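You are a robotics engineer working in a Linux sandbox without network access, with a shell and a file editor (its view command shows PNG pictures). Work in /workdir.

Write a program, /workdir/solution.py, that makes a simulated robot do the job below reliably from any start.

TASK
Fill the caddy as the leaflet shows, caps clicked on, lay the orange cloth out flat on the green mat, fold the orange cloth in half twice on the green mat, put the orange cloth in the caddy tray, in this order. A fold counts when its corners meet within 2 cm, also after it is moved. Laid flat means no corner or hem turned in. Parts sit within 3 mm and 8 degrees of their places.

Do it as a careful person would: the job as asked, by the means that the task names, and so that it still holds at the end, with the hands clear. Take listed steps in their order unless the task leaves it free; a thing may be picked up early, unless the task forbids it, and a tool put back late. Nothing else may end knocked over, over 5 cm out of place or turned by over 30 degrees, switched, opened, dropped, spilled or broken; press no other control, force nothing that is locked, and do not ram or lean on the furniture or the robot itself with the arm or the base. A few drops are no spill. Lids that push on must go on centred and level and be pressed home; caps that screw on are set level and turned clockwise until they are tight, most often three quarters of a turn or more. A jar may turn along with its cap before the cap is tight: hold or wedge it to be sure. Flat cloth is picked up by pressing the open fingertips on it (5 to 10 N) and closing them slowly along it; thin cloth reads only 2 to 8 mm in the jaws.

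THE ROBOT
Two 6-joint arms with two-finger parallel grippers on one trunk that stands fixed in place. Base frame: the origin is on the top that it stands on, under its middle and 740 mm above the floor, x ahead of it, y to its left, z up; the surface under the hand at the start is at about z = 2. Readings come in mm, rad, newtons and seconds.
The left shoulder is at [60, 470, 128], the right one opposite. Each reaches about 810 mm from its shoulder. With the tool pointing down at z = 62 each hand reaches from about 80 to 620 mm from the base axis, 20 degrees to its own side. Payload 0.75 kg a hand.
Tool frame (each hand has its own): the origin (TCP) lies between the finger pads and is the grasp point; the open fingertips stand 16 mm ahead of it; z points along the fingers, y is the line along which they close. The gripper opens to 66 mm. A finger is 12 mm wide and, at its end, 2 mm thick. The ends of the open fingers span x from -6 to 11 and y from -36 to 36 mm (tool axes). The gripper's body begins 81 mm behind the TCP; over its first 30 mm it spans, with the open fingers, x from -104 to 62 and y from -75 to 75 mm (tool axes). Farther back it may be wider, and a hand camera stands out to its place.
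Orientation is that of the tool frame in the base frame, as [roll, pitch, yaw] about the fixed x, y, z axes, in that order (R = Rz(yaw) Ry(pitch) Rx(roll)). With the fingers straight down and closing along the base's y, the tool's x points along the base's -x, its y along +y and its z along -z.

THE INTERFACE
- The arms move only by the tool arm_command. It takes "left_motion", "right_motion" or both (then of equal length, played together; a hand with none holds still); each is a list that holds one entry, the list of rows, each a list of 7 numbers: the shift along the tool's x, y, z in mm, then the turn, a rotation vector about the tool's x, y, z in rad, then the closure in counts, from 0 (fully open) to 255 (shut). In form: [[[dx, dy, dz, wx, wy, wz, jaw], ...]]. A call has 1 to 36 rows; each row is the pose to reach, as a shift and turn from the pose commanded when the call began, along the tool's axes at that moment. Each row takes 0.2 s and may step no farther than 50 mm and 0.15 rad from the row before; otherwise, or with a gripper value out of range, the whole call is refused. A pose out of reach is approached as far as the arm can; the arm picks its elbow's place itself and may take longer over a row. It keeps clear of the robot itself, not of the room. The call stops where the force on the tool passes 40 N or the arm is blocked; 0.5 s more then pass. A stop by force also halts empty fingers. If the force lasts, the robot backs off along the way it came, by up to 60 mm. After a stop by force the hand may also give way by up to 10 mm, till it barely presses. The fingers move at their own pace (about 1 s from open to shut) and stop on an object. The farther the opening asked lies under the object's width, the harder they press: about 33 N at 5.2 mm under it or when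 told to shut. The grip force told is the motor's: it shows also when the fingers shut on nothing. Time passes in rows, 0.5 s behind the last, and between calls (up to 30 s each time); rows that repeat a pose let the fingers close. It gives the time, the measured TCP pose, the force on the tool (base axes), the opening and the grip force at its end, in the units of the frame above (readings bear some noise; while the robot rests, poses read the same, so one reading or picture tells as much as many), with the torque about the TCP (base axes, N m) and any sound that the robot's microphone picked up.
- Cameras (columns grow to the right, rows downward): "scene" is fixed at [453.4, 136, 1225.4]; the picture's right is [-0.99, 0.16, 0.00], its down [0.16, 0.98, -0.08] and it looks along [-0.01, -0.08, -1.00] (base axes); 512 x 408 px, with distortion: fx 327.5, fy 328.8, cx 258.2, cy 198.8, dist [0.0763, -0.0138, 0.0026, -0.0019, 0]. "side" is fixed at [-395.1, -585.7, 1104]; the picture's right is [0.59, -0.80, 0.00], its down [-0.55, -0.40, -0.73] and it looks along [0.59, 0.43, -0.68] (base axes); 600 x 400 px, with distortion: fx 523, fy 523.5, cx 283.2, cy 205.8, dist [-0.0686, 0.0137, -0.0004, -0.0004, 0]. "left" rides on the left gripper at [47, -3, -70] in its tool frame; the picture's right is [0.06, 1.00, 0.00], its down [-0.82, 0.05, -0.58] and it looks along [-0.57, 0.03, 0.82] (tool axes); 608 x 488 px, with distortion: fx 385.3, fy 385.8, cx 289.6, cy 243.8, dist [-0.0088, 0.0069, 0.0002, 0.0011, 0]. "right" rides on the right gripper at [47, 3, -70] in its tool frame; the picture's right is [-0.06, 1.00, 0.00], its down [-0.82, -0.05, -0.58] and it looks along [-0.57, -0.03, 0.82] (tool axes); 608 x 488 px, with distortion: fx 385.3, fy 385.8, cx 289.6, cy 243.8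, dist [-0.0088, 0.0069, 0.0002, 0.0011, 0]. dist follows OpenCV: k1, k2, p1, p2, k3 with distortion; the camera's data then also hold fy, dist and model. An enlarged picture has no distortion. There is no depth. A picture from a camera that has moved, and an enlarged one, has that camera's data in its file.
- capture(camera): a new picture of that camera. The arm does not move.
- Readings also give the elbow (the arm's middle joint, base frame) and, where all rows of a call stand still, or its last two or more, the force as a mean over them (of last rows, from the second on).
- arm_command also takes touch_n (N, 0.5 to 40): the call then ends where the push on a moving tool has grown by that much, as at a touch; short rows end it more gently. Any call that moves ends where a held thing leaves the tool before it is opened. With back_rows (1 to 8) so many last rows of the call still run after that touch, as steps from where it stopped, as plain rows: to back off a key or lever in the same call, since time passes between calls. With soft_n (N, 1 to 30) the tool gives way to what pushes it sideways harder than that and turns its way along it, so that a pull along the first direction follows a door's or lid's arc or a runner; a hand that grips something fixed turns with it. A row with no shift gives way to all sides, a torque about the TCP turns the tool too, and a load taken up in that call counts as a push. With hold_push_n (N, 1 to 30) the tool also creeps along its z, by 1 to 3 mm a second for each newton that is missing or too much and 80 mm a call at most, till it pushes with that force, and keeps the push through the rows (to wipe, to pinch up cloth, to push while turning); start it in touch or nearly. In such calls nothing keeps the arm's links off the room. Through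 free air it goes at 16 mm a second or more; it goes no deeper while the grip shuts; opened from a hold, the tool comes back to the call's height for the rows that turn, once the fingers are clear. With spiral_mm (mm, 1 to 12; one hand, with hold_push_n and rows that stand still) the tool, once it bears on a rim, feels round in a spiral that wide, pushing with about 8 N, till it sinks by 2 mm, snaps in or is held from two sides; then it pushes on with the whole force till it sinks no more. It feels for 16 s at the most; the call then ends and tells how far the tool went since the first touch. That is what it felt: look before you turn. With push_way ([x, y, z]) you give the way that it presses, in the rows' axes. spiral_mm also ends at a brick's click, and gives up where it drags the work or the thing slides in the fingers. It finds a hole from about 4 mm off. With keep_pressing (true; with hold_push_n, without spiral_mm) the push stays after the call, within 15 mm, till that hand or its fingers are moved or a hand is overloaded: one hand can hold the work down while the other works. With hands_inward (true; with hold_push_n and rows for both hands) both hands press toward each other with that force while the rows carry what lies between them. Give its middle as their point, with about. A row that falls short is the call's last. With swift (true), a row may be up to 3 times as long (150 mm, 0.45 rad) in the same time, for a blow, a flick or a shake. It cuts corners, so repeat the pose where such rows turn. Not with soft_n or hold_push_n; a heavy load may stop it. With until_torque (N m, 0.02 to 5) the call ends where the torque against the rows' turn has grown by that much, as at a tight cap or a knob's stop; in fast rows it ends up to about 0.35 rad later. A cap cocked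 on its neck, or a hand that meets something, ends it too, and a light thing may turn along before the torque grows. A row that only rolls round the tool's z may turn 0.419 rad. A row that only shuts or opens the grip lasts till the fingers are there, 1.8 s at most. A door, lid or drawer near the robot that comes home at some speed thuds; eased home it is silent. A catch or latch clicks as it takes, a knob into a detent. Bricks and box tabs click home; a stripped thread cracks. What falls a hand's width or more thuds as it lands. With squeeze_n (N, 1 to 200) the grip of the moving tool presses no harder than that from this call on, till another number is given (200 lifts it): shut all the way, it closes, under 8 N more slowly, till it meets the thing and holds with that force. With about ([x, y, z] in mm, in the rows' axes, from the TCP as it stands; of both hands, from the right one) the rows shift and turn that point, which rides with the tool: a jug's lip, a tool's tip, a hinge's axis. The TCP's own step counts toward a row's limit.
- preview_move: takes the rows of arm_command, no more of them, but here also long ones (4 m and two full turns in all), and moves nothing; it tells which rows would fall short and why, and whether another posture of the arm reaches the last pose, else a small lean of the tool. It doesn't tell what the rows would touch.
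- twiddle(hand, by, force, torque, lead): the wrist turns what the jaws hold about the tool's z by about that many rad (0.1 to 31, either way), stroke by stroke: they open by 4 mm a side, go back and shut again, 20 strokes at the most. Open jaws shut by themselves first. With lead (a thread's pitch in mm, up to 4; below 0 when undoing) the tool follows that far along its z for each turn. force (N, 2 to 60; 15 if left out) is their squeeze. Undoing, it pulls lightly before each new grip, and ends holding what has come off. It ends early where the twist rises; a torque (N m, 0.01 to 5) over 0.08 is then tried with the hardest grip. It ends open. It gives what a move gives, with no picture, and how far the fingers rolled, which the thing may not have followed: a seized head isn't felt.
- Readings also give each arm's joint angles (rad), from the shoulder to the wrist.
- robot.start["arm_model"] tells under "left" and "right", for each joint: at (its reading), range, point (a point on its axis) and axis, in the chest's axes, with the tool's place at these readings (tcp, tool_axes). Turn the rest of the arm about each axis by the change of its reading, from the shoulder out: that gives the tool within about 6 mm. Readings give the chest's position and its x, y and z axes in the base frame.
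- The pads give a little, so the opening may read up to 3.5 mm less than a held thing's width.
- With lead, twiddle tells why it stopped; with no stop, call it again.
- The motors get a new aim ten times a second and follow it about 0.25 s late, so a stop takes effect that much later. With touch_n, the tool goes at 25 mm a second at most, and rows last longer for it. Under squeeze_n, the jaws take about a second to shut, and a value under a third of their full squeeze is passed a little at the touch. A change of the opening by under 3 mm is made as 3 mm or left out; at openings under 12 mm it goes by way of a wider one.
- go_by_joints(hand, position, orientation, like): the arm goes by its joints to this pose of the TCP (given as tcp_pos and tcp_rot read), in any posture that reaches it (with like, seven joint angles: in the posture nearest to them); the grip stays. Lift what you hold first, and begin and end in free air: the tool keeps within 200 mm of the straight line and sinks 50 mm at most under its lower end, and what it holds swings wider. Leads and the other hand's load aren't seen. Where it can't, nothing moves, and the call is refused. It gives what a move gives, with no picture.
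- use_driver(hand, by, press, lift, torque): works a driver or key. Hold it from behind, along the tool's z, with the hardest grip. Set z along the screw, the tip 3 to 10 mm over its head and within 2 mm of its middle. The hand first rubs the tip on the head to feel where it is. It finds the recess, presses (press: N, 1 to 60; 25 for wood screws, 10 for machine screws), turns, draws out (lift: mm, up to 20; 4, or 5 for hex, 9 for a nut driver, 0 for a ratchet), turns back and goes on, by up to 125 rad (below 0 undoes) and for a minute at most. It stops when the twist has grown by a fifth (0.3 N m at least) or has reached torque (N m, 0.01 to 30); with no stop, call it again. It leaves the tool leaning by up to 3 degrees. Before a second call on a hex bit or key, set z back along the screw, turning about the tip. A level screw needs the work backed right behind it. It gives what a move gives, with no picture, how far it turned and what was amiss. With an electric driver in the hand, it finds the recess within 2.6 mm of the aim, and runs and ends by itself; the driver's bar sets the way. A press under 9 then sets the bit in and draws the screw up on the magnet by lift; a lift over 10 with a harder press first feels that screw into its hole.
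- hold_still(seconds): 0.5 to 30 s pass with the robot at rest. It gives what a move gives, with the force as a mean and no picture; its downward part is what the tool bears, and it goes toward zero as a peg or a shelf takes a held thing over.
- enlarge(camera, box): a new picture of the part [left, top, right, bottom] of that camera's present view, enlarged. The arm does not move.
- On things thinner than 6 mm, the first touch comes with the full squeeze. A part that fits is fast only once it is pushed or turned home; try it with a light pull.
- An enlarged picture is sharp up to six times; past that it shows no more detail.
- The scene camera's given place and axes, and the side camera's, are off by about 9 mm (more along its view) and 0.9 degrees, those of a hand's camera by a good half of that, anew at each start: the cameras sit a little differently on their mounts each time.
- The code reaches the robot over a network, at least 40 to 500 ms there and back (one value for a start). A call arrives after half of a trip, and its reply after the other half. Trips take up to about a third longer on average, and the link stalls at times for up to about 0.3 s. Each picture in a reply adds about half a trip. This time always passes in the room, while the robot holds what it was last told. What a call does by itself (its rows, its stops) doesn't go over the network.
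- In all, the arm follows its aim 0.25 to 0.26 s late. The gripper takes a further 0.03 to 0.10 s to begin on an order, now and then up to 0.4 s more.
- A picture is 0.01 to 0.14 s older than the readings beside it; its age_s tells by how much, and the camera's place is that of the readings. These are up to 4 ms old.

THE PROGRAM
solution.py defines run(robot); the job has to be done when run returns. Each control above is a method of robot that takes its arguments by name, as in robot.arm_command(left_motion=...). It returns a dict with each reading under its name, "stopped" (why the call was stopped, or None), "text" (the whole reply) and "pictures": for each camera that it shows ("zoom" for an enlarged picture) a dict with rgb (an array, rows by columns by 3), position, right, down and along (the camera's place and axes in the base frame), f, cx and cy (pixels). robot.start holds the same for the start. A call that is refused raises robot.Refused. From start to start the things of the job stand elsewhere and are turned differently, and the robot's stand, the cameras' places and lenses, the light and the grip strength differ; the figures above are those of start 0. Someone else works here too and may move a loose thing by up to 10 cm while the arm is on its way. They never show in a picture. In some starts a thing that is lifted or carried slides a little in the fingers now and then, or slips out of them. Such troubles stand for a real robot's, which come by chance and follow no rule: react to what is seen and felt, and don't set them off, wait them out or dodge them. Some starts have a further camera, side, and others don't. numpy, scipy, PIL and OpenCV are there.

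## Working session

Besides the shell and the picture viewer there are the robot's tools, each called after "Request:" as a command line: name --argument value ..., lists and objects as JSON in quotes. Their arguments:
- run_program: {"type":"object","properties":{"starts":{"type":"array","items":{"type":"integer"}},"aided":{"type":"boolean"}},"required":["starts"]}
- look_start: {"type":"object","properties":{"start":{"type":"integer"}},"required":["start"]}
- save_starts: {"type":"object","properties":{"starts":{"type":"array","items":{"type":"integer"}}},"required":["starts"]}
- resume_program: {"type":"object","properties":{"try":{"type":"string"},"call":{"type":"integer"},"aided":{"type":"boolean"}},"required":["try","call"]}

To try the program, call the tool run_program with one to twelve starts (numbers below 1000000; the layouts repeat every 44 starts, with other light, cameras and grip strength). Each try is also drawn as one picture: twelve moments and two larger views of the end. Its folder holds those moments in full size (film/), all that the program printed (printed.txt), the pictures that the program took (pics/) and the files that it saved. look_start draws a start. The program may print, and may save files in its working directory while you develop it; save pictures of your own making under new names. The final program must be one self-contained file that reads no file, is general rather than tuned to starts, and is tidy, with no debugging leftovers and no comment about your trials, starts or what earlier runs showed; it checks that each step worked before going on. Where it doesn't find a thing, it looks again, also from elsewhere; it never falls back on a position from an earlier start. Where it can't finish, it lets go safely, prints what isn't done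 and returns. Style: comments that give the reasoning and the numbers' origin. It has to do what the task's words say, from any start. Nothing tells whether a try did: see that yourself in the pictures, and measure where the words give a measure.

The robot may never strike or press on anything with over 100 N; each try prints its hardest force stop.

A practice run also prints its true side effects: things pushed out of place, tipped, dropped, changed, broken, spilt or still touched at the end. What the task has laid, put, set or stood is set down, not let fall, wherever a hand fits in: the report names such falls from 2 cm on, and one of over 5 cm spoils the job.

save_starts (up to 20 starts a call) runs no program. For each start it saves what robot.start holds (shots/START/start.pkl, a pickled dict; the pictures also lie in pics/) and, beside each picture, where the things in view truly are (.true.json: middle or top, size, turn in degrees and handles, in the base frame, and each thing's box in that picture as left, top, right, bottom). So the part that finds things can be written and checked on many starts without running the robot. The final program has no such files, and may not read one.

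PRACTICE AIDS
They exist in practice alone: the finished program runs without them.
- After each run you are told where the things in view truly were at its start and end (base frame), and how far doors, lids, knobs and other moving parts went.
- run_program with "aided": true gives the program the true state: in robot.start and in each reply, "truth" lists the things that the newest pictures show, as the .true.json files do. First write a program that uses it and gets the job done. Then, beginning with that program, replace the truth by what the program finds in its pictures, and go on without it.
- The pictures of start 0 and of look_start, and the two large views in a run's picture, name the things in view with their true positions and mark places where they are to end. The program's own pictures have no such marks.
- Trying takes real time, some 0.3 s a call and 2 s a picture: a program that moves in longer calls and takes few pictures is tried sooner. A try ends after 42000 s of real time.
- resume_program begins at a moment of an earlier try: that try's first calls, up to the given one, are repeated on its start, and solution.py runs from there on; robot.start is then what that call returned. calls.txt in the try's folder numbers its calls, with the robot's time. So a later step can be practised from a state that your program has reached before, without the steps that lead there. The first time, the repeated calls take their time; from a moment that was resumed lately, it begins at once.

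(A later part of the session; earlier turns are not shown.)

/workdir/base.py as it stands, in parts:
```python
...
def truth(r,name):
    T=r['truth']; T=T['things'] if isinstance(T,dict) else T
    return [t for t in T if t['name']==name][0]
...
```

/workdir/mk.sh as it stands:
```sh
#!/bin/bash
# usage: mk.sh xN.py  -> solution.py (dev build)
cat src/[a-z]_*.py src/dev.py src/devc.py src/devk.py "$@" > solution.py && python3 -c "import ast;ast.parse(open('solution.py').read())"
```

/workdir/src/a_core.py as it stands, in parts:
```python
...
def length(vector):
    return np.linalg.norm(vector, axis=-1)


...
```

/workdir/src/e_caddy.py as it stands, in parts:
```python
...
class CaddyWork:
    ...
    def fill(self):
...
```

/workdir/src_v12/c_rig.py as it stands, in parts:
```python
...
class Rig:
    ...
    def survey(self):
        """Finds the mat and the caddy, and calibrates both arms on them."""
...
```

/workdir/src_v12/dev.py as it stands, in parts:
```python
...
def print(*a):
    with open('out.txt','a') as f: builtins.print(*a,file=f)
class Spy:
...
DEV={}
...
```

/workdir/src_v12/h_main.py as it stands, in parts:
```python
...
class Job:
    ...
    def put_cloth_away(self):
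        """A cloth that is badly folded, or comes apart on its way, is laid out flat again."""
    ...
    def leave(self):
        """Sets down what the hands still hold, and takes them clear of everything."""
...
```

```bash
cd /workdir && cat > x42.py <<'E'
def run(robot):
    pickle.dump(dict(robot.start),open('start.pkl','wb'))
    spy=Spy(robot); spy.quiet=True; DEV['shots']=1; DEV['cap']=CAP; job=Job(spy); DEV['rig']=job.rig
    T=spy.truth.get('screen spray'); caddy=T and length(np.array(T['centre'][:2])-[661,254])<3
    try:
        try:
            job.rig.survey()
            if caddy: job.parts.fill()
            else: job.rig.caddy.empty=set(); job.put_cloth_away()
            print('DONE')
        except Exception: print(traceback.format_exc()); print('NOTDONE',job.step)
        job.leave()
    except Exception: print(traceback.format_exc())
    finally: pickle.dump(spy.log,open('log.pkl','wb'))
CAP=3000
E
./mk.sh x42.py; rm -rf src_v13; cp -r src src_v13
```

```text
(no output)
```

Request:
run_program --starts '[43,49,51,52,59,60,61,62,64,65,68,98]' --aided true

```text
start 43: the program ran to its end; ended at 516 s after 364 calls; force stops 0; side effects: none; picture: runs/064_start43/film.png
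truly, at the start (base frame, mm): screen spray middle [512.0, 368.0, 45.0], turned 117.0 degrees; putty pot middle [584.0, 221.0, 22.0], turned -91.0 degrees; red dust brush middle [654.0, 219.0, 39.0], turned -120.0 degrees; yellow swab tube middle [583.0, 168.0, 35.0], turned 3.0 degrees; teal spray cap middle [515.0, 257.0, 13.0], turned -178.0 degrees; purple pot cap middle [657.0, 139.0, 5.0], turned -153.0 degrees; black tube cap middle [648.0, 278.0, 7.0], turned -68.0 degrees; orange cloth middle [388.0, -348.0, 26.0], its own corners [[351.0, -383.0, 1.0], [423.0, -457.0, 1.0], [368.0, -420.0, 25.0], [400.0, -286.0, 1.0]], 20% lying open; green mat top [374.0, -40.0, 2.0], turned -90.0 degrees; caddy tray top [306.0, 280.0, 4.0], turned -90.0 degrees; test charger middle [345.0, 795.0, 19.0], turned -90.0 degrees; yellow mended phone middle [467.0, 755.0, 77.0], turned -90.0 degrees; green mended phone middle [467.0, 675.0, 77.0], turned -90.0 degrees; blue mended phone middle [467.0, 835.0, 77.0], turned -90.0 degrees; charging lead plug middle [282.0, 602.0, 4.0], turned 0.0 degrees; charging lead plug middle [324.0, 602.0, 4.0], turned 0.0 degrees
truly, at the end (base frame, mm): screen spray middle [512.0, 368.0, 45.0], turned 117.0 degrees; putty pot middle [584.0, 221.0, 22.0], turned -91.0 degrees; red dust brush middle [654.0, 219.0, 39.0], turned -120.0 degrees; yellow swab tube middle [583.0, 168.0, 35.0], turned 3.0 degrees; teal spray cap middle [515.0, 257.0, 13.0], turned -178.0 degrees; purple pot cap middle [657.0, 139.0, 5.0], turned -153.0 degrees; black tube cap middle [648.0, 278.0, 7.0], turned -68.0 degrees; orange cloth middle [335.0, -42.0, 4.0], its own corners [[207.0, -189.0, 3.0], [479.0, -171.0, 3.0], [466.0, 101.0, 6.0], [218.0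, 74.0, 12.0]], 97% lying open; green mat top [374.0, -40.0, 2.0], turned -90.0 degrees; caddy tray top [306.0, 280.0, 4.0], turned -90.0 degrees; white charging lead middle [303.0, 494.0, 2.0]; white charging lead middle [225.0, 494.0, 2.0]; care caddy middle [337.0, 280.0, 12.0], turned -90.0 degrees; white charging lead middle [381.0, 494.0, 2.0]; black mended phone middle [467.0, 595.0, 77.0], turned -90.0 degrees; charging lead plug middle [282.0, 602.0, 4.0], turned 0.0 degrees

start 49: the program ran to its end; ended at 460 s after 312 calls; force stops 0; side effects: none; picture: runs/064_start49/film.png
truly, at the start (base frame, mm): screen spray middle [532.0, 505.0, 45.0], turned -39.0 degrees; putty pot middle [546.0, 335.0, 22.0], turned -46.0 degrees; red dust brush middle [575.0, 276.0, 39.0], turned -83.0 degrees; yellow swab tube middle [516.0, 231.0, 35.0], turned 42.0 degrees; teal spray cap middle [621.0, 288.0, 13.0], turned -82.0 degrees; purple pot cap middle [640.0, 168.0, 5.0], turned 141.0 degrees; black tube cap middle [624.0, 67.0, 7.0], turned 113.0 degrees; orange cloth middle [403.0, -366.0, 23.0], its own corners [[360.0, -384.0, 1.0], [413.0, -471.0, 1.0], [366.0, -425.0, 32.0], [434.0, -295.0, 1.0]], 20% lying open; green mat top [374.0, -40.0, 2.0], turned -90.0 degrees; caddy tray top [306.0, 280.0, 4.0], turned -90.0 degrees; yellow mended phone middle [467.0, 755.0, 77.0], turned -90.0 degrees; test charger middle [345.0, 795.0, 19.0], turned -90.0 degrees; green mended phone middle [467.0, 675.0, 77.0], turned -90.0 degrees; blue mended phone middle [467.0, 835.0, 77.0], turned -90.0 degrees; black mended phone middle [467.0, 595.0, 77.0], turned -90.0 degrees; charging lead plug middle [324.0, 602.0, 4.0], turned 0.0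 degrees
truly, at the end (base frame, mm): screen spray middle [532.0, 505.0, 45.0], turned -39.0 degrees; putty pot middle [546.0, 335.0, 22.0], turned -46.0 degrees; red dust brush middle [575.0, 276.0, 39.0], turned -83.0 degrees; yellow swab tube middle [516.0, 231.0, 35.0], turned 42.0 degrees; teal spray cap middle [621.0, 288.0, 13.0], turned -82.0 degrees; purple pot cap middle [640.0, 168.0, 5.0], turned 141.0 degrees; black tube cap middle [624.0, 67.0, 7.0], turned 113.0 degrees; orange cloth middle [308.0, 283.0, 7.0], its own corners [[263.0, 202.0, 7.0], [260.0, 204.0, 7.0], [259.0, 203.0, 6.0], [254.0, 214.0, 9.0]], 26% lying open; green mat top [374.0, -40.0, 2.0], turned -90.0 degrees; caddy tray top [306.0, 280.0, 4.0], turned -90.0 degrees; white charging lead middle [303.0, 494.0, 2.0]; care caddy middle [337.0, 280.0, 12.0], turned -90.0 degrees; white charging lead middle [381.0, 494.0, 2.0]; white charging lead middle [225.0, 494.0, 2.0]; black mended phone middle [467.0, 595.0, 77.0], turned -90.0 degrees; charging lead plug middle [324.0, 602.0, 4.0], turned 0.0 degrees

start 51: the program ran to its end; ended at 499 s after 301 calls; force stops 0; side effects: none; picture: runs/064_start51/film.png
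truly, at the start (base frame, mm): screen spray middle [516.0, 224.0, 45.0], turned 170.0 degrees; putty pot middle [618.0, 28.0, 22.0], turned -177.0 degrees; red dust brush middle [602.0, 236.0, 39.0], turned -61.0 degrees; yellow swab tube middle [598.0, 448.0, 35.0], turned 93.0 degrees; teal spray cap middle [697.0, 256.0, 13.0], turned -52.0 degrees; purple pot cap middle [524.0, 317.0, 5.0], turned 71.0 degrees; black tube cap middle [540.0, 388.0, 7.0], turned -141.0 degrees; orange cloth middle [391.0, -390.0, 26.0], its own corners [[351.0, -417.0, 1.0], [417.0, -475.0, 16.0], [384.0, -468.0, 29.0], [425.0, -294.0, 3.0]], 18% lying open; green mat top [374.0, -40.0, 2.0], turned -90.0 degrees; caddy tray top [306.0, 280.0, 4.0], turned -90.0 degrees; test charger middle [345.0, 795.0, 19.0], turned -90.0 degrees; yellow mended phone middle [467.0, 755.0, 77.0], turned -90.0 degrees; green mended phone middle [467.0, 675.0, 77.0], turned -90.0 degrees; blue mended phone middle [467.0, 835.0, 77.0], turned -90.0 degrees; charging lead plug middle [282.0, 602.0, 4.0], turned 0.0 degrees; charging lead plug middle [324.0, 602.0, 4.0], turned 0.0 degrees
truly, at the end (base frame, mm): screen spray middle [516.0, 224.0, 45.0], turned 170.0 degrees; putty pot middle [618.0, 28.0, 22.0], turned -177.0 degrees; red dust brush middle [602.0, 236.0, 39.0], turned -61.0 degrees; yellow swab tube middle [598.0, 448.0, 35.0], turned 93.0 degrees; teal spray cap middle [697.0, 256.0, 13.0], turned -52.0 degrees; purple pot cap middle [524.0, 317.0, 5.0], turned 71.0 degrees; black tube cap middle [540.0, 388.0, 7.0], turned -141.0 degrees; orange cloth middle [313.0, -57.0, 7.0], its own corners [[420.0, 69.0, 3.0], [448.0, -187.0, 3.0], [184.0, -168.0, 1.0], [196.0,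 56.0, 2.0]], 77% lying open; green mat top [374.0, -40.0, 2.0], turned -90.0 degrees; caddy tray top [306.0, 280.0, 4.0], turned -90.0 degrees; white charging lead middle [303.0, 494.0, 2.0]; care caddy middle [337.0, 280.0, 12.0], turned -90.0 degrees; white charging lead middle [225.0, 494.0, 2.0]; white charging lead middle [381.0, 494.0, 2.0]; black mended phone middle [467.0, 595.0, 77.0], turned -90.0 degrees; charging lead plug middle [282.0, 602.0, 4.0], turned 0.0 degrees

start 52: the program ran to its end; ended at 451 s after 294 calls; force stops 0; side effects: none; picture: runs/064_start52/film.png
truly, at the start (base frame, mm): screen spray middle [603.0, 230.0, 45.0], turned -31.0 degrees; putty pot middle [671.0, 176.0, 22.0], turned 81.0 degrees; red dust brush middle [507.0, 371.0, 39.0], turned -61.0 degrees; yellow swab tube middle [606.0, 311.0, 35.0], turned 168.0 degrees; teal spray cap middle [584.0, 369.0, 13.0], turned -178.0 degrees; purple pot cap middle [482.0, 476.0, 5.0], turned -58.0 degrees; black tube cap middle [676.0, 293.0, 7.0], turned -178.0 degrees; orange cloth middle [357.0, -375.0, 19.0], its own corners [[324.0, -405.0, 1.0], [422.0, -459.0, 1.0], [364.0, -450.0, 27.0], [377.0, -292.0, 25.0]], 20% lying open; green mat top [374.0, -40.0, 2.0], turned -90.0 degrees; caddy tray top [306.0, 280.0, 4.0], turned -90.0 degrees; test charger middle [345.0, 795.0, 19.0], turned -90.0 degrees; yellow mended phone middle [467.0, 755.0, 77.0], turned -90.0 degrees; green mended phone middle [467.0, 675.0, 77.0], turned -90.0 degrees; blue mended phone middle [467.0, 835.0, 77.0], turned -90.0 degrees; charging lead plug middle [282.0, 602.0, 4.0], turned 0.0 degrees; charging lead plug middle [324.0, 602.0, 4.0], turned 0.0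 degrees
truly, at the end (base frame, mm): screen spray middle [603.0, 230.0, 45.0], turned -31.0 degrees; putty pot middle [671.0, 176.0, 22.0], turned 81.0 degrees; red dust brush middle [507.0, 371.0, 39.0], turned -61.0 degrees; yellow swab tube middle [606.0, 311.0, 35.0], turned 168.0 degrees; teal spray cap middle [584.0, 369.0, 13.0], turned -178.0 degrees; purple pot cap middle [482.0, 476.0, 5.0], turned -58.0 degrees; black tube cap middle [676.0, 293.0, 7.0], turned -178.0 degrees; orange cloth middle [316.0, -63.0, 5.0], its own corners [[440.0, -204.0, 3.0], [182.0, -184.0, 1.0], [184.0, 75.0, 1.0], [453.0, 67.0, 3.0]], 92% lying open; green mat top [374.0, -40.0, 2.0], turned -90.0 degrees; caddy tray top [306.0, 280.0, 4.0], turned -90.0 degrees; white charging lead middle [303.0, 494.0, 2.0]; white charging lead middle [225.0, 494.0, 2.0]; white charging lead middle [381.0, 494.0, 2.0]; care caddy middle [337.0, 280.0, 12.0], turned -90.0 degrees; black mended phone middle [467.0, 595.0, 77.0], turned -90.0 degrees; charging lead plug middle [282.0, 602.0, 4.0], turned 0.0 degrees

start 59: the program ran to its end; ended at 467 s after 285 calls; force stops 0; side effects: none; picture: runs/064_start59/film.png
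truly, at the start (base frame, mm): screen spray middle [578.0, 92.0, 45.0], turned 50.0 degrees; putty pot middle [630.0, 370.0, 22.0], turned 5.0 degrees; red dust brush middle [497.0, 315.0, 39.0], turned -67.0 degrees; yellow swab tube middle [506.0, 264.0, 35.0], turned -125.0 degrees; teal spray cap middle [663.0, 233.0, 13.0], turned -99.0 degrees; purple pot cap middle [597.0, 161.0, 5.0], turned -39.0 degrees; black tube cap middle [570.0, 430.0, 7.0], turned 157.0 degrees; orange cloth middle [320.0, -345.0, 23.0], its own corners [[280.0, -355.0, 3.0], [343.0, -451.0, 1.0], [304.0, -414.0, 29.0], [266.0, -256.0, 1.0]], 24% lying open; green mat top [374.0, -40.0, 2.0], turned -90.0 degrees; caddy tray top [306.0, 280.0, 4.0], turned -90.0 degrees; test charger middle [345.0, 795.0, 19.0], turned -90.0 degrees; yellow mended phone middle [467.0, 755.0, 77.0], turned -90.0 degrees; green mended phone middle [467.0, 675.0, 77.0], turned -90.0 degrees; blue mended phone middle [467.0, 835.0, 77.0], turned -90.0 degrees; charging lead plug middle [282.0, 602.0, 4.0], turned 0.0 degrees; charging lead plug middle [324.0, 602.0, 4.0], turned 0.0 degrees
truly, at the end (base frame, mm): screen spray middle [578.0, 92.0, 45.0], turned 50.0 degrees; putty pot middle [630.0, 370.0, 22.0], turned 5.0 degrees; red dust brush middle [497.0, 315.0, 39.0], turned -67.0 degrees; yellow swab tube middle [506.0, 264.0, 35.0], turned -125.0 degrees; teal spray cap middle [663.0, 233.0, 13.0], turned -99.0 degrees; purple pot cap middle [597.0, 161.0, 5.0], turned -39.0 degrees; black tube cap middle [570.0, 430.0, 7.0], turned 157.0 degrees; orange cloth middle [354.0, -115.0, 6.0], its own corners [[439.0, 46.0, 8.0], [209.0, -17.0, 3.0], [266.0, -279.0, 1.0], [382.0, -202.0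, 12.0]], 73% lying open; green mat top [374.0, -40.0, 2.0], turned -90.0 degrees; caddy tray top [306.0, 280.0, 4.0], turned -90.0 degrees; white charging lead middle [303.0, 494.0, 2.0]; white charging lead middle [225.0, 494.0, 2.0]; care caddy middle [337.0, 280.0, 12.0], turned -90.0 degrees; white charging lead middle [381.0, 494.0, 2.0]; black mended phone middle [467.0, 595.0, 77.0], turned -90.0 degrees; charging lead plug middle [282.0, 602.0, 4.0], turned 0.0 degrees

start 60: the program ran to its end; ended at 424 s after 291 calls; force stops 0; side effects: none; picture: runs/064_start60/film.png
truly, at the start (base frame, mm): screen spray middle [448.0, 431.0, 45.0], turned 86.0 degrees; putty pot middle [663.0, 89.0, 22.0], turned 98.0 degrees; red dust brush middle [613.0, 228.0, 39.0], turned -67.0 degrees; yellow swab tube middle [588.0, 101.0, 35.0], turned -71.0 degrees; teal spray cap middle [518.0, 399.0, 13.0], turned 5.0 degrees; purple pot cap middle [534.0, 261.0, 5.0], turned 170.0 degrees; black tube cap middle [702.0, 143.0, 7.0], turned -6.0 degrees; orange cloth middle [346.0, -385.0, 18.0], its own corners [[315.0, -386.0, 1.0], [341.0, -494.0, 1.0], [292.0, -417.0, 37.0], [409.0, -309.0, 1.0]], 23% lying open; green mat top [374.0, -40.0, 2.0], turned -90.0 degrees; caddy tray top [306.0, 280.0, 4.0], turned -90.0 degrees; care caddy middle [337.0, 280.0, 12.0], turned -90.0 degrees; caddy leaflet middle [642.0, -276.0, 133.0], turned -92.0 degrees; white charging lead middle [303.0, 494.0, 2.0]; white charging lead middle [381.0, 494.0, 2.0]; white charging lead middle [225.0, 494.0, 2.0]
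truly, at the end (base frame, mm): screen spray middle [448.0, 431.0, 45.0], turned 86.0 degrees; putty pot middle [663.0, 89.0, 22.0], turned 98.0 degrees; red dust brush middle [613.0, 228.0, 39.0], turned -67.0 degrees; yellow swab tube middle [588.0, 101.0, 35.0], turned -71.0 degrees; teal spray cap middle [518.0, 399.0, 13.0], turned 5.0 degrees; purple pot cap middle [534.0, 261.0, 5.0], turned 170.0 degrees; black tube cap middle [702.0, 143.0, 7.0], turned -6.0 degrees; orange cloth middle [304.0, 285.0, 7.0], its own corners [[251.0, 206.0, 5.0], [250.0, 210.0, 5.0], [244.0, 220.0, 10.0], [249.0, 210.0, 9.0]], 26% lying open; green mat top [374.0, -40.0, 2.0], turned -90.0 degrees; caddy tray top [305.0, 281.0, 4.0], turned -90.0 degrees; white charging lead middle [303.0, 494.0, 2.0]; white charging lead middle [225.0, 494.0, 2.0]; white charging lead middle [381.0, 494.0, 2.0]; care caddy middle [336.0, 281.0, 12.0], turned -90.0 degrees; black mended phone middle [467.0, 595.0, 77.0], turned -90.0 degrees; charging lead plug middle [282.0, 602.0, 4.0], turned 0.0 degrees

start 61: the program ran to its end; ended at 408 s after 254 calls; force stops 0; side effects: none; picture: runs/064_start61/film.png
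truly, at the start (base frame, mm): screen spray middle [662.0, 227.0, 45.0], turned -138.0 degrees; putty pot middle [469.0, 432.0, 22.0], turned 103.0 degrees; red dust brush middle [622.0, 286.0, 39.0], turned -116.0 degrees; yellow swab tube middle [684.0, 315.0, 35.0], turned 174.0 degrees; teal spray cap middle [629.0, -5.0, 13.0], turned -138.0 degrees; purple pot cap middle [544.0, 409.0, 5.0], turned -68.0 degrees; black tube cap middle [512.0, 223.0, 7.0], turned -170.0 degrees; orange cloth middle [299.0, -368.0, 21.0], its own corners [[281.0, -396.0, 1.0], [370.0, -448.0, 1.0], [298.0, -438.0, 25.0], [308.0, -290.0, 2.0]], 20% lying open; green mat top [374.0, -40.0, 2.0], turned -90.0 degrees; caddy tray top [306.0, 280.0, 4.0], turned -90.0 degrees; yellow mended phone middle [467.0, 755.0, 77.0], turned -90.0 degrees; green mended phone middle [467.0, 675.0, 77.0], turned -90.0 degrees; test charger middle [345.0, 795.0, 19.0], turned -90.0 degrees; blue mended phone middle [467.0, 835.0, 77.0], turned -90.0 degrees; black mended phone middle [467.0, 595.0, 77.0], turned -90.0 degrees; charging lead plug middle [324.0, 602.0, 4.0], turned 0.0 degrees
truly, at the end (base frame, mm): screen spray middle [662.0, 227.0, 45.0], turned -138.0 degrees; putty pot middle [469.0, 432.0, 22.0], turned 103.0 degrees; red dust brush middle [622.0, 286.0, 39.0], turned -116.0 degrees; yellow swab tube middle [684.0, 315.0, 35.0], turned 174.0 degrees; teal spray cap middle [629.0, -5.0, 13.0], turned -138.0 degrees; purple pot cap middle [544.0, 409.0, 5.0], turned -68.0 degrees; black tube cap middle [512.0, 223.0, 7.0], turned -170.0 degrees; orange cloth middle [316.0, -30.0, 6.0], its own corners [[445.0, 96.0, 3.0], [191.0, 28.0, 2.0], [177.0, -148.0, 1.0],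 [428.0, -166.0, 19.0]], 81% lying open; green mat top [374.0, -40.0, 2.0], turned -90.0 degrees; caddy tray top [306.0, 280.0, 4.0], turned -90.0 degrees; white charging lead middle [303.0, 494.0, 2.0]; white charging lead middle [225.0, 494.0, 2.0]; care caddy middle [337.0, 280.0, 12.0], turned -90.0 degrees; white charging lead middle [381.0, 494.0, 2.0]; black mended phone middle [467.0, 595.0, 77.0], turned -90.0 degrees; charging lead plug middle [282.0, 602.0, 4.0], turned 0.0 degrees

start 62: the program ran to its end; ended at 494 s after 302 calls; force stops 0; side effects: none; picture: runs/064_start62/film.png
truly, at the start (base frame, mm): screen spray middle [642.0, 363.0, 45.0], turned -150.0 degrees; putty pot middle [633.0, 48.0, 22.0], turned 172.0 degrees; red dust brush middle [665.0, 168.0, 39.0], turned -104.0 degrees; yellow swab tube middle [502.0, 367.0, 35.0], turned -137.0 degrees; teal spray cap middle [634.0, 216.0, 13.0], turned 37.0 degrees; purple pot cap middle [566.0, 214.0, 5.0], turned -71.0 degrees; black tube cap middle [555.0, 462.0, 7.0], turned -114.0 degrees; orange cloth middle [299.0, -410.0, 18.0], its own corners [[283.0, -428.0, 1.0], [370.0, -475.0, 1.0], [301.0, -476.0, 8.0], [324.0, -337.0, 3.0]], 19% lying open; green mat top [374.0, -40.0, 2.0], turned -90.0 degrees; caddy tray top [306.0, 280.0, 4.0], turned -90.0 degrees; test charger middle [345.0, 795.0, 19.0], turned -90.0 degrees; yellow mended phone middle [467.0, 755.0, 77.0], turned -90.0 degrees; green mended phone middle [467.0, 675.0, 77.0], turned -90.0 degrees; blue mended phone middle [467.0, 835.0, 77.0], turned -90.0 degrees; charging lead plug middle [282.0, 602.0, 4.0], turned 0.0 degrees; charging lead plug middle [324.0, 602.0, 4.0],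 turned 0.0 degrees
truly, at the end (base frame, mm): screen spray middle [642.0, 363.0, 45.0], turned -150.0 degrees; putty pot middle [633.0, 48.0, 22.0], turned 172.0 degrees; red dust brush middle [665.0, 168.0, 39.0], turned -104.0 degrees; yellow swab tube middle [502.0, 367.0, 35.0], turned -137.0 degrees; teal spray cap middle [634.0, 216.0, 13.0], turned 37.0 degrees; purple pot cap middle [566.0, 214.0, 5.0], turned -71.0 degrees; black tube cap middle [555.0, 462.0, 7.0], turned -114.0 degrees; orange cloth middle [285.0, 11.0, 17.0], its own corners [[368.0, 16.0, 3.0], [237.0, -18.0, 3.0], [265.0, -9.0, 4.0], [326.0, 2.0, 30.0]], 23% lying open; green mat top [374.0, -40.0, 2.0], turned -90.0 degrees; caddy tray top [306.0, 280.0, 4.0], turned -90.0 degrees; white charging lead middle [303.0, 494.0, 2.0]; white charging lead middle [225.0, 494.0, 2.0]; white charging lead middle [381.0, 494.0, 2.0]; care caddy middle [337.0, 280.0, 12.0], turned -90.0 degrees; black mended phone middle [467.0, 595.0, 77.0], turned -90.0 degrees; charging lead plug middle [282.0, 602.0, 4.0], turned 0.0 degrees

start 64: the program ran to its end; ended at 469 s after 278 calls; force stops 0; side effects: none; picture: runs/064_start64/film.png
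truly, at the start (base frame, mm): screen spray middle [635.0, 235.0, 45.0], turned -35.0 degrees; putty pot middle [658.0, 302.0, 22.0], turned -33.0 degrees; red dust brush middle [555.0, 322.0, 39.0], turned -58.0 degrees; yellow swab tube middle [471.0, 419.0, 35.0], turned 157.0 degrees; teal spray cap middle [544.0, 216.0, 13.0], turned -12.0 degrees; purple pot cap middle [666.0, 93.0, 5.0], turned -29.0 degrees; black tube cap middle [563.0, 284.0, 7.0], turned -178.0 degrees; orange cloth middle [346.0, -404.0, 20.0], its own corners [[310.0, -421.0, 1.0], [348.0, -499.0, 6.0], [289.0, -448.0, 31.0], [401.0, -313.0, 1.0]], 21% lying open; green mat top [374.0, -40.0, 2.0], turned -90.0 degrees; caddy tray top [306.0, 280.0, 4.0], turned -90.0 degrees; test charger middle [345.0, 795.0, 19.0], turned -90.0 degrees; yellow mended phone middle [467.0, 755.0, 77.0], turned -90.0 degrees; green mended phone middle [467.0, 675.0, 77.0], turned -90.0 degrees; blue mended phone middle [467.0, 835.0, 77.0], turned -90.0 degrees; charging lead plug middle [282.0, 602.0, 4.0], turned 0.0 degrees; charging lead plug middle [324.0, 602.0, 4.0], turned 0.0 degrees
truly, at the end (base frame, mm): screen spray middle [635.0, 235.0, 45.0], turned -35.0 degrees; putty pot middle [658.0, 302.0, 22.0], turned -33.0 degrees; red dust brush middle [555.0, 322.0, 39.0], turned -58.0 degrees; yellow swab tube middle [471.0, 419.0, 35.0], turned 157.0 degrees; teal spray cap middle [544.0, 216.0, 13.0], turned -12.0 degrees; purple pot cap middle [666.0, 93.0, 5.0], turned -29.0 degrees; black tube cap middle [563.0, 284.0, 7.0], turned -178.0 degrees; orange cloth middle [290.0, 2.0, 17.0], its own corners [[375.0, 23.0, 10.0], [349.0, 44.0, 17.0], [294.0, -68.0, 3.0], [277.0, -75.0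, 3.0]], 24% lying open; green mat top [374.0, -40.0, 2.0], turned -90.0 degrees; caddy tray top [306.0, 280.0, 4.0], turned -90.0 degrees; white charging lead middle [303.0, 494.0, 2.0]; white charging lead middle [225.0, 494.0, 2.0]; care caddy middle [337.0, 280.0, 12.0], turned -90.0 degrees; white charging lead middle [381.0, 494.0, 2.0]; black mended phone middle [467.0, 595.0, 77.0], turned -90.0 degrees; charging lead plug middle [282.0, 602.0, 4.0], turned 0.0 degrees

start 65: the program ran to its end; ended at 442 s after 257 calls; force stops 0; side effects: none; picture: runs/064_start65/film.png
truly, at the start (base frame, mm): screen spray middle [571.0, 129.0, 45.0], turned -50.0 degrees; putty pot middle [572.0, 347.0, 22.0], turned -103.0 degrees; red dust brush middle [609.0, 178.0, 39.0], turned -88.0 degrees; yellow swab tube middle [513.0, 279.0, 35.0], turned -154.0 degrees; teal spray cap middle [661.0, -25.0, 13.0], turned -179.0 degrees; purple pot cap middle [555.0, 451.0, 5.0], turned -90.0 degrees; black tube cap middle [692.0, 316.0, 7.0], turned -36.0 degrees; orange cloth middle [361.0, -381.0, 20.0], its own corners [[336.0, -422.0, 1.0], [412.0, -480.0, 1.0], [345.0, -453.0, 20.0], [361.0, -321.0, 1.0]], 21% lying open; green mat top [374.0, -40.0, 2.0], turned -90.0 degrees; caddy tray top [306.0, 280.0, 4.0], turned -90.0 degrees; yellow mended phone middle [467.0, 755.0, 77.0], turned -90.0 degrees; green mended phone middle [467.0, 675.0, 77.0], turned -90.0 degrees; test charger middle [345.0, 795.0, 19.0], turned -90.0 degrees; blue mended phone middle [467.0, 835.0, 77.0], turned -90.0 degrees; black mended phone middle [467.0, 595.0, 77.0], turned -90.0 degrees; charging lead plug middle [324.0, 602.0, 4.0], turned 0.0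 degrees
truly, at the end (base frame, mm): screen spray middle [571.0, 129.0, 45.0], turned -50.0 degrees; putty pot middle [572.0, 347.0, 22.0], turned -103.0 degrees; red dust brush middle [609.0, 178.0, 39.0], turned -88.0 degrees; yellow swab tube middle [513.0, 279.0, 35.0], turned -154.0 degrees; teal spray cap middle [661.0, -25.0, 13.0], turned -179.0 degrees; purple pot cap middle [555.0, 451.0, 5.0], turned -90.0 degrees; black tube cap middle [692.0, 316.0, 7.0], turned -36.0 degrees; orange cloth middle [298.0, -56.0, 4.0], its own corners [[163.0, -173.0, 1.0], [185.0, 59.0, 14.0], [429.0, 73.0, 3.0], [425.0, -193.0, 3.0]], 86% lying open; green mat top [374.0, -40.0, 2.0], turned -90.0 degrees; caddy tray top [306.0, 280.0, 4.0], turned -90.0 degrees; white charging lead middle [303.0, 494.0, 2.0]; white charging lead middle [225.0, 494.0, 2.0]; white charging lead middle [381.0, 494.0, 2.0]; care caddy middle [337.0, 280.0, 12.0], turned -90.0 degrees; black mended phone middle [467.0, 595.0, 77.0], turned -90.0 degrees; charging lead plug middle [282.0, 602.0, 4.0], turned 0.0 degrees

start 68: the program ran to its end; ended at 608 s after 398 calls; force stops 0; side effects: none; picture: runs/064_start68/film.png
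truly, at the start (base frame, mm): screen spray middle [584.0, 177.0, 45.0], turned -143.0 degrees; putty pot middle [555.0, 331.0, 22.0], turned -177.0 degrees; red dust brush middle [607.0, 271.0, 39.0], turned -92.0 degrees; yellow swab tube middle [665.0, 384.0, 35.0], turned -104.0 degrees; teal spray cap middle [702.0, 255.0, 13.0], turned -54.0 degrees; purple pot cap middle [659.0, 123.0, 5.0], turned -149.0 degrees; black tube cap middle [555.0, 231.0, 7.0], turned -63.0 degrees; orange cloth middle [343.0, -384.0, 25.0], its own corners [[317.0, -411.0, 1.0], [392.0, -464.0, 1.0], [336.0, -461.0, 32.0], [382.0, -305.0, 9.0]], 20% lying open; green mat top [374.0, -40.0, 2.0], turned -90.0 degrees; caddy tray top [306.0, 280.0, 4.0], turned -90.0 degrees; yellow mended phone middle [467.0, 755.0, 77.0], turned -90.0 degrees; green mended phone middle [467.0, 675.0, 77.0], turned -90.0 degrees; test charger middle [345.0, 795.0, 19.0], turned -90.0 degrees; blue mended phone middle [467.0, 835.0, 77.0], turned -90.0 degrees; black mended phone middle [467.0, 595.0, 77.0], turned -90.0 degrees; charging lead plug middle [324.0, 602.0, 4.0], turned 0.0 degrees
truly, at the end (base frame, mm): screen spray middle [584.0, 177.0, 45.0], turned -143.0 degrees; putty pot middle [555.0, 331.0, 22.0], turned -177.0 degrees; red dust brush middle [607.0, 271.0, 39.0], turned -92.0 degrees; yellow swab tube middle [665.0, 384.0, 35.0], turned -104.0 degrees; teal spray cap middle [702.0, 255.0, 13.0], turned -54.0 degrees; purple pot cap middle [659.0, 123.0, 5.0], turned -149.0 degrees; black tube cap middle [555.0, 231.0, 7.0], turned -63.0 degrees; orange cloth middle [355.0, 27.0, 16.0], its own corners [[314.0, 97.0, 5.0], [300.0, 87.0, 9.0], [271.0, -38.0, 6.0],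 [287.0, -52.0, 8.0]], 27% lying open; green mat top [374.0, -40.0, 2.0], turned -90.0 degrees; caddy tray top [306.0, 280.0, 4.0], turned -90.0 degrees; white charging lead middle [303.0, 494.0, 2.0]; white charging lead middle [225.0, 494.0, 2.0]; white charging lead middle [381.0, 494.0, 2.0]; care caddy middle [337.0, 280.0, 12.0], turned -90.0 degrees; black mended phone middle [467.0, 595.0, 77.0], turned -90.0 degrees; charging lead plug middle [282.0, 602.0, 4.0], turned 0.0 degrees

start 98: the program ran to its end; ended at 132 s after 77 calls; force stops 0; side effects: none; picture: runs/064_start98/film.png
truly, at the start (base frame, mm): screen spray middle [661.0, 254.0, 45.0], turned -46.0 degrees; putty pot middle [625.0, -15.0, 22.0], turned 48.0 degrees; red dust brush middle [581.0, 103.0, 39.0], turned -122.0 degrees; yellow swab tube middle [577.0, 416.0, 35.0], turned 78.0 degrees; teal spray cap middle [543.0, 273.0, 13.0], turned -173.0 degrees; purple pot cap middle [538.0, 167.0, 5.0], turned 30.0 degrees; black tube cap middle [475.0, 414.0, 7.0], turned -12.0 degrees; orange cloth middle [324.0, -454.0, 23.0], its own corners [[290.0, -455.0, 1.0], [329.0, -543.0, 1.0], [270.0, -472.0, 40.0], [378.0, -354.0, 2.0]], 19% lying open; green mat top [374.0, -90.0, 2.0], turned -90.0 degrees; caddy tray top [306.0, 230.0, 4.0], turned -90.0 degrees; test charger middle [345.0, 745.0, 19.0], turned -90.0 degrees; yellow mended phone middle [467.0, 705.0, 77.0], turned -90.0 degrees; blue mended phone middle [467.0, 785.0, 77.0], turned -90.0 degrees; green mended phone middle [467.0, 625.0, 77.0], turned -90.0 degrees; white mended phone middle [467.0, 865.0, 77.0], turned -90.0 degrees; charging lead plug middle [324.0, 552.0, 4.0], turned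 0.0 degrees
truly, at the end (base frame, mm): screen spray middle [567.0, 224.0, 15.0], turned -61.0 degrees; putty pot middle [625.0, -15.0, 22.0], turned 48.0 degrees; red dust brush middle [581.0, 103.0, 39.0], turned -122.0 degrees; yellow swab tube middle [577.0, 416.0, 35.0], turned 78.0 degrees; teal spray cap middle [543.0, 273.0, 13.0], turned -173.0 degrees; purple pot cap middle [538.0, 167.0, 5.0], turned 30.0 degrees; black tube cap middle [475.0, 414.0, 7.0], turned -12.0 degrees; orange cloth middle [324.0, -454.0, 23.0], its own corners [[290.0, -455.0, 1.0], [329.0, -543.0, 1.0], [270.0, -472.0, 40.0], [378.0, -354.0, 2.0]], 19% lying open; green mat top [374.0, -90.0, 2.0], turned -90.0 degrees; caddy tray top [306.0, 230.0, 4.0], turned -90.0 degrees; white charging lead middle [303.0, 444.0, 2.0]; white charging lead middle [225.0, 444.0, 2.0]; white charging lead middle [381.0, 444.0, 2.0]; black mended phone middle [467.0, 545.0, 77.0], turned -90.0 degrees; charging lead plug middle [282.0, 552.0, 4.0], turned 0.0 degrees; charging lead plug middle [324.0, 552.0, 4.0], turned 0.0 degrees
```

```bash
cd /workdir && python3 kl.py 064 all 'flat|box|beyond|setback|clamped|out ' | cut -c1-210 | head -170
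```

```text
43 
  #61 setback the cloth slipped out [0.4, 1.7] [[80,-101,175],[146,-286,291],[200,-121,124],[176,60,300]] 0.32316.0 NOTDONE 1
49 
  #154 flat [66.1, 66.1] [[219,-201,4],[491,-194,3],[481,81,3],[204,72,4]] 0.997.0
  #171 setback the pinch did not gather the cloth evenly [35.6, 35.6] [[226,-196,3],[491,-180,3],[481,67,3],[204,54,3]] 0.9115.0 The cloth has to be laid out again: the pinch did not gather the cloth evenly.
  #218 flat [65.8, 65.5] [[209,-203,4],[484,-196,3],[480,77,3],[203,74,4]] 0.998.0
  #243 box [281. 145.] fill 0.958 hidden 36 [2.2, 66.1] [[212,-161,5],[486,-159,5],[489,-158,4],[211,-162,3]] 0.5224.0
  #262 clamped [247,-56,,84] [,241,-116,,,21] [2.2, 1.7] [[220,-155,35],[483,-159,5],[486,-159,5],[217,-153,30]] 0.4593.0
  #281 box [140. 142.] fill 0.948 hidden 0 [66.1, 65.8] [[493,-161,3],[483,-160,4],[485,-159,3],[487,-167,11]] 0.2621.0
  #281 beyond [ 5. -7.] [66.1, 65.8] [[493,-161,3],[483,-160,4],[485,-159,3],[487,-167,11]] 0.2621.0
  #307 box [146. 137.] fill 0.966 hidden 0 [66.1, 65.8] [[257,203,7],[254,205,7],[253,204,6],[247,215,9]] 0.2623.0
  #307 out 89 [66.1, 65.8] [[257,203,7],[254,205,7],[253,204,6],[247,215,9]] 0.2623.0 DONE
51 
  #201 setback the cloth slipped out [0.7, 1.8] [[555,57,123],[528,18,257],[551,-236,284],[566,-195,79]] 0.16313.0 NOTDONE 1
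52 
  #101 setback a move was stopped: stopped in row 1 (left hand): the held thing left the tool; the commanded pose is now the measured one [0.0, 2.3] [[223,-232,82],[205,-152,32],[165,-315,201],[146,-244,286]] 0
  #234 flat [66.0, 66.0] [[223,-196,3],[215,75,3],[490,79,3],[495,-195,3]] 0.999.0
  #251 setback the pinch did not gather the cloth evenly [35.6, 36.3] [[226,-184,3],[217,61,3],[491,67,3],[498,-178,3]] 0.8917.0 The cloth has to be laid out again: the pinch did not gather the cloth evenly. NO
59 
  #165 flat [65.9, 65.9] [[222,-191,3],[496,-195,4],[492,79,3],[220,82,3]] 0.9910.0
  #189 box [280. 145.] fill 0.967 hidden 49 [1.6, 65.8] [[222,-158,11],[493,-158,3],[496,-154,3],[219,-157,11]] 0.4922.0
  #201 clamped [254,-54,,79] [,247,-108,,,23] [1.6, 1.9] [[225,-144,12],[492,-158,3],[495,-154,3],[226,-141,13]] 0.4489.0
  #220 box [139. 156.] fill 0.905 hidden 0 [66.0, 66.0] [[492,-174,3],[490,-158,3],[489,-155,3],[479,-179,3]] 0.2820.0
  #220 setback the layers of the cloth do not lie on each other [66.0, 66.0] [[492,-174,3],[490,-158,3],[489,-155,3],[479,-179,3]] 0.2820.0 The cloth has to be laid out again: the layers of the cloth do not lie
  #236 setback a move was stopped: stopped in row 4 (right hand): the held thing left the tool; the commanded pose is now the measured one [66.0, 0.0] [[483,-179,8],[488,-159,3],[489,-155,3],[462,-183,3]] 0.282
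60 
  #180 flat [65.9, 65.9] [[495,-195,3],[493,80,3],[218,86,3],[218,-184,3]] 1.08.0
  #204 box [283. 144.] fill 0.972 hidden 47 [1.9, 65.7] [[502,-154,3],[499,-152,3],[222,-161,3],[227,-157,5]] 0.524.0
  #223 clamped [256,-54,,80] [,251,-109,,,25] [1.9, 2.5] [[502,-154,3],[499,-152,3],[231,-152,26],[236,-153,26]] 0.4590.0
  #240 clamped [257,-54,,83] [,251,-111,,,25] [1.9, 1.9] [[500,-154,3],[497,-153,3],[228,-146,36],[233,-146,35]] 0.4493.0
  #259 box [140. 140.] fill 0.959 hidden 0 [65.7, 65.7] [[498,-155,3],[494,-154,3],[492,-160,9],[496,-157,7]] 0.2615.0
  #259 beyond [-2. -4.] [65.7, 65.7] [[498,-155,3],[494,-154,3],[492,-160,9],[496,-157,7]] 0.2615.0
  #286 box [143. 142.] fill 0.958 hidden 0 [65.9, 65.7] [[258,204,5],[257,208,5],[251,218,10],[256,208,9]] 0.2618.0
  #286 out 84 [65.9, 65.7] [[258,204,5],[257,208,5],[251,218,10],[256,208,9]] 0.2618.0 DONE
61 
  #137 flat [65.5, 66.0] [[211,-196,4],[485,-199,3],[484,76,7],[208,80,3]] 0.998.0
  #161 box [282. 143.] fill 0.969 hidden 6 [1.8, 65.7] [[217,-159,4],[490,-159,4],[493,-155,3],[214,-153,3]] 0.5224.0
  #173 clamped [250,-55,,85] [,247,-114,,,26] [1.8, 2.1] [[235,-161,38],[484,-159,4],[488,-156,3],[241,-137,8]] 0.4390.0
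  #179 setback a move was stopped: stopped in row 1 (left hand): the held thing left the tool; the commanded pose is now the measured one [0.7, 2.2] [[471,-175,33],[488,-157,4],[487,-156,3],[449,-153,10]] 0.244
62 
  #116 setback a hand has no room there [1.8, 66.0] [[308,-155,11],[398,-244,17],[386,-24,3],[415,78,4]] 0.3333.0
  #216 flat [66.0, 65.8] [[213,-193,4],[486,-192,5],[485,82,3],[209,83,3]] 0.9811.0
  #240 box [280. 144.] fill 0.957 hidden 9 [1.6, 65.8] [[211,-162,8],[483,-159,6],[491,-149,4],[215,-162,7]] 0.4923.0
  #260 clamped [258,-56,,86] [,246,-100,,,24] [1.6, 0.0] [[240,-99,12],[482,-159,5],[490,-148,4],[241,-109,16]] 0.3991.0
  #278 clamped [258,-56,,87] [,246,-104,,,22] [1.6, 0.0] [[252,-94,17],[482,-159,5],[490,-148,4],[249,-107,16]] 0.3892.0
  #280 setback the fingers did not get both corners smoothly [1.6, 65.7] [[252,-94,17],[482,-159,5],[490,-148,4],[249,-107,16]] 0.3892.0 The cloth has to be laid out again: the fingers did not get both corners 
64 
  #203 flat [65.7, 66.0] [[218,75,7],[225,-192,17],[496,-196,3],[488,77,11]] 0.9917.0
  #227 box [282. 143.] fill 0.958 hidden 25 [1.7, 65.7] [[212,-153,3],[225,-149,23],[491,-158,3],[487,-153,3]] 0.4923.0
  #240 clamped [261,-52,,84] [245,-97,,21] [1.7, 0.0] [[242,-91,6],[256,-86,14],[485,-157,3],[482,-153,3]] 0.3988.0
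  #254 clamped [262,-52,,86] [245,-99,,20] [1.7, 0.0] [[235,-100,7],[248,-97,20],[485,-157,3],[482,-153,3]] 0.491.0
  #256 setback the fingers did not get both corners smoothly [1.7, 66.0] [[235,-100,5],[248,-97,20],[485,-157,3],[482,-153,3]] 0.491.0 The cloth has to be laid out again: the fingers did not get both corners sm
65 
  #120 flat [65.9, 65.7] [[484,77,3],[492,-195,3],[219,-196,3],[208,77,3]] 0.9810.0
  #144 box [279. 147.] fill 0.953 hidden 39 [1.9, 65.7] [[489,-156,3],[489,-158,4],[217,-156,5],[211,-156,4]] 0.524.0
  #158 clamped [253,-49,,79] [249,-98,,24] [1.9, 2.1] [[487,-156,3],[488,-158,4],[247,-151,29],[243,-148,23]] 0.4389.0
  #177 box [138. 163.] fill 0.882 hidden 0 [65.9, 65.9] [[483,-157,3],[485,-159,4],[472,-182,3],[467,-186,3]] 0.2817.0
  #177 setback the layers of the cloth do not lie on each other [65.9, 65.9] [[483,-157,3],[485,-159,4],[472,-182,3],[467,-186,3]] 0.2817.0 The cloth has to be laid out again: the layers of the cloth do not lie
68 
  #164 flat [65.5, 65.9] [[215,-193,3],[487,-195,12],[486,80,3],[211,82,3]] 0.9912.0
  #181 setback the pinch did not gather the cloth evenly [35.9, 36.3] [[209,-171,3],[480,-182,12],[485,68,3],[208,58,3]] 0.8818.0 The cloth has to be laid out again: the pinch did not gather the cloth evenly.
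  #257 flat [65.9, 65.9] [[210,76,7],[215,-200,9],[491,-195,3],[486,79,3]] 0.989.0
  #282 box [283. 145.] fill 0.961 hidden 44 [1.6, 65.5] [[224,-161,3],[221,-159,12],[497,-152,5],[500,-135,8]] 0.525.0
  #302 clamped [252,-54,,86] [,250,-109,,,28] [1.6, 2.0] [[233,-147,30],[238,-156,38],[495,-152,5],[499,-135,8]] 0.4496.0
  #321 box [142. 139.] fill 0.916 hidden 0 [65.5, 65.9] [[480,-157,16],[499,-150,3],[489,-154,4],[494,-138,6]] 0.2630.0
  #321 beyond [ 2. -2.] [65.5, 65.9] [[480,-157,16],[499,-150,3],[489,-154,4],[494,-138,6]] 0.2630.0
  #351 box [148. 144.] fill 0.930 hidden 0 [65.9, 65.9] [[231,239,17],[240,217,8],[237,218,7],[251,214,9]] 0.2730.0
  #351 setback the layers of the cloth have slid on each other [65.9, 65.9] [[231,239,17],[240,217,8],[237,218,7],[251,214,9]] 0.2730.0 The cloth has to be laid out again: the layers of the cloth have slid on e
  #378 setback the cloth lay out of the right hand's reach [2.7, 65.9] [[284,208,84],[304,222,54],[243,204,7],[257,202,9]] 0.21121.0 NOTDONE 1
98  NOTDONE 0
```

```bash
cd /workdir && cat runs/064_start98/out.txt | cut -c1-220 | tail -40; cat kl.py
```

```text
  #9 sight left n=246 share=1.00 tip moved [-6.3 -1.3 -2.8] rot 0.66
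  #11 sight left n=225 share=0.99 tip moved [ 1.3 -0.5  3.8] rot 0.33
  #13 sight left n=240 share=0.98 tip moved [-0.2  0.2 -0.2] rot 0.10
  #15 sight left n=241 share=1.00 tip moved [ 0.3 -0.1 -0.1] rot 0.10
  #17 sight left n=166 share=0.99 tip moved [ 0.1 -0.1  0. ] rot 0.02
  #19 sight left n=180 share=0.99 tip moved [ 0.  -0.3  0. ] rot 0.15
  #22 sight right n=152 share=1.00 tip moved [-6.  -5.4  5.7] rot 2.01
  #24 sight right n=243 share=0.99 tip moved [ 0.2 -4.8 -4.5] rot 0.96
  #26 sight right n=66 share=1.00 tip moved [ 0.1  1.1 -0.5] rot 0.33
  #28 sight right n=184 share=1.00 tip moved [-2.4  0.4  0.3] rot 0.38
  #30 sight right n=97 share=1.00 tip moved [-0.4 -0.7  0.5] rot 0.09
  #32 sight right n=214 share=1.00 tip moved [-0.6  0.8 -0.5] rot 0.27
  #34 sight right n=87 share=1.00 tip moved [ 0.2 -0.1 -0.1] rot 0.04
  #37 no sighting left
  #39 no sighting left
#39 t=61.9 found None [('spr', 1.1), ('put', 1.7), ('swa', 0.9), ('tea', 0.9), ('pur', 0.5), ('bla', 0.9), ('bru', 0.9)]
#39 T=61.9 PICK SPRAY [664.7 255.3  -0. ] lean 0.35 head -0.34 gap 10.2
   #42 t=70.2 spot spray moved [-0.18 -0.05 -0.36] vs true [ 0.7  0.7 -0.4] 0 213 0.92
   #45 t=73.5 spot spray moved [ 0.04 -0.13  0.69] vs true [0.7 0.5 0.3] 0 248 0.84
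   #48 t=76.3 spot spray moved [-0.33  0.21  0.18] vs true [0.4 0.7 0.5] 0 253 0.86
   #51 t=79.2 spot spray moved [-0.08  0.07 -0.02] vs true [0.3 0.8 0.5] 0 246 0.84
     #55 TEXT stopped in row 7 (left hand): the held thing left the tool; the commanded pose is now the measured one
#55 t=86.1 setback spray a move was stopped: stopped in row 7 (left hand): the held thing left the tool; the commanded pose is now the measured one
  #61 no sighting left
  #63 no sighting left
  #65 no sighting left
  #67 sight left n=85 share=1.00 tip moved [ 0.2 -0.9 -0. ] rot 0.08
  #69 no sighting left
  #71 sight left n=161 share=1.00 tip moved [ 0.1 -0.1  0.5] rot 0.08
  #73 sight left n=116 share=1.00 tip moved [-0.4  0.   0.4] rot 0.06
#73 t=122.3 found None [('spr', None), ('put', 2.0), ('swa', 0.9), ('tea', 1.0), ('pur', 0.3), ('bla', 0.8), ('bru', 0.8)]
Traceback (most recent call last):
  File "solution.py", line 2926, in run
    if caddy: job.parts.fill()
              ~~~~~~~~~~~~~~^^
  File "solution.py", line 1706, in fill
    raise Trouble("the %s was not found" % part.name)
<run_path>.Trouble: the spray was not found

NOTDONE 0
"""compact cloth log: kl.py RUN starts|all [tags regex]"""
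import sys,re,glob,ast,numpy as np
run=sys.argv[1]; S=sys.argv[2].split(',') if sys.argv[2]!='all' else sorted((d.split('start')[1] for d in glob.glob(f'runs/{run}_start*')),key=int); pat=sys.argv[3] if len(sys.argv)>3 else None
for s in S:
    out=[]
    for l in open(f'runs/{run}_start{s}/out.txt'):
        if l.startswith('K '):
            h,tag,wd,t=l.rstrip().split('|'); tag=tag.strip(); n=h.split()[1]
            C=np.array(ast.literal_eval(t[:t.rindex(']')+1])) if t else None; op=t.split()[-2] if t else ''
            if pat:
                if re.search(pat,tag): out.append(f'\n  {n} {tag} {wd.strip()} {t.replace(" ","").replace("]]","]] ")}')
            elif tag.startswith('square'): out.append(f' {n}[{tag.split()[1][:4]}/{op}]')
            elif tag.startswith('pair'): out.append(' P('+' '.join(x.split('/')[0] for x in tag.split()[2:])+')')
            elif tag.startswith('taut'): out.append('t'+tag.split()[1]+'/'+tag.split()[3])
            elif tag.startswith('setback'): out.append(' !'+tag[8:40])
            elif tag in('shut','pinch'): out.append('x' if '0.0' in wd.replace(' ','').strip('[]').split(',') else '.')
            elif tag.startswith('box'): out.append(f' {tag}')
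            elif re.match(r'rub \d|out ',tag): out.append(' '+tag.upper().replace(' ',''))
            elif tag in('smooth','flat','end'): out.append(' '+tag.upper())
            elif re.match('trail|far|apex|wipe',tag): out.append(' '+tag.rsplit('/',1)[0].replace(' ',''))
        elif re.match(r'DONE|NOTDONE|The |VARIANT|\w*(Error|Trouble|Setback|Refused)',l): out.append(' '+l.strip()[:90])
    print(s,''.join(out))
```

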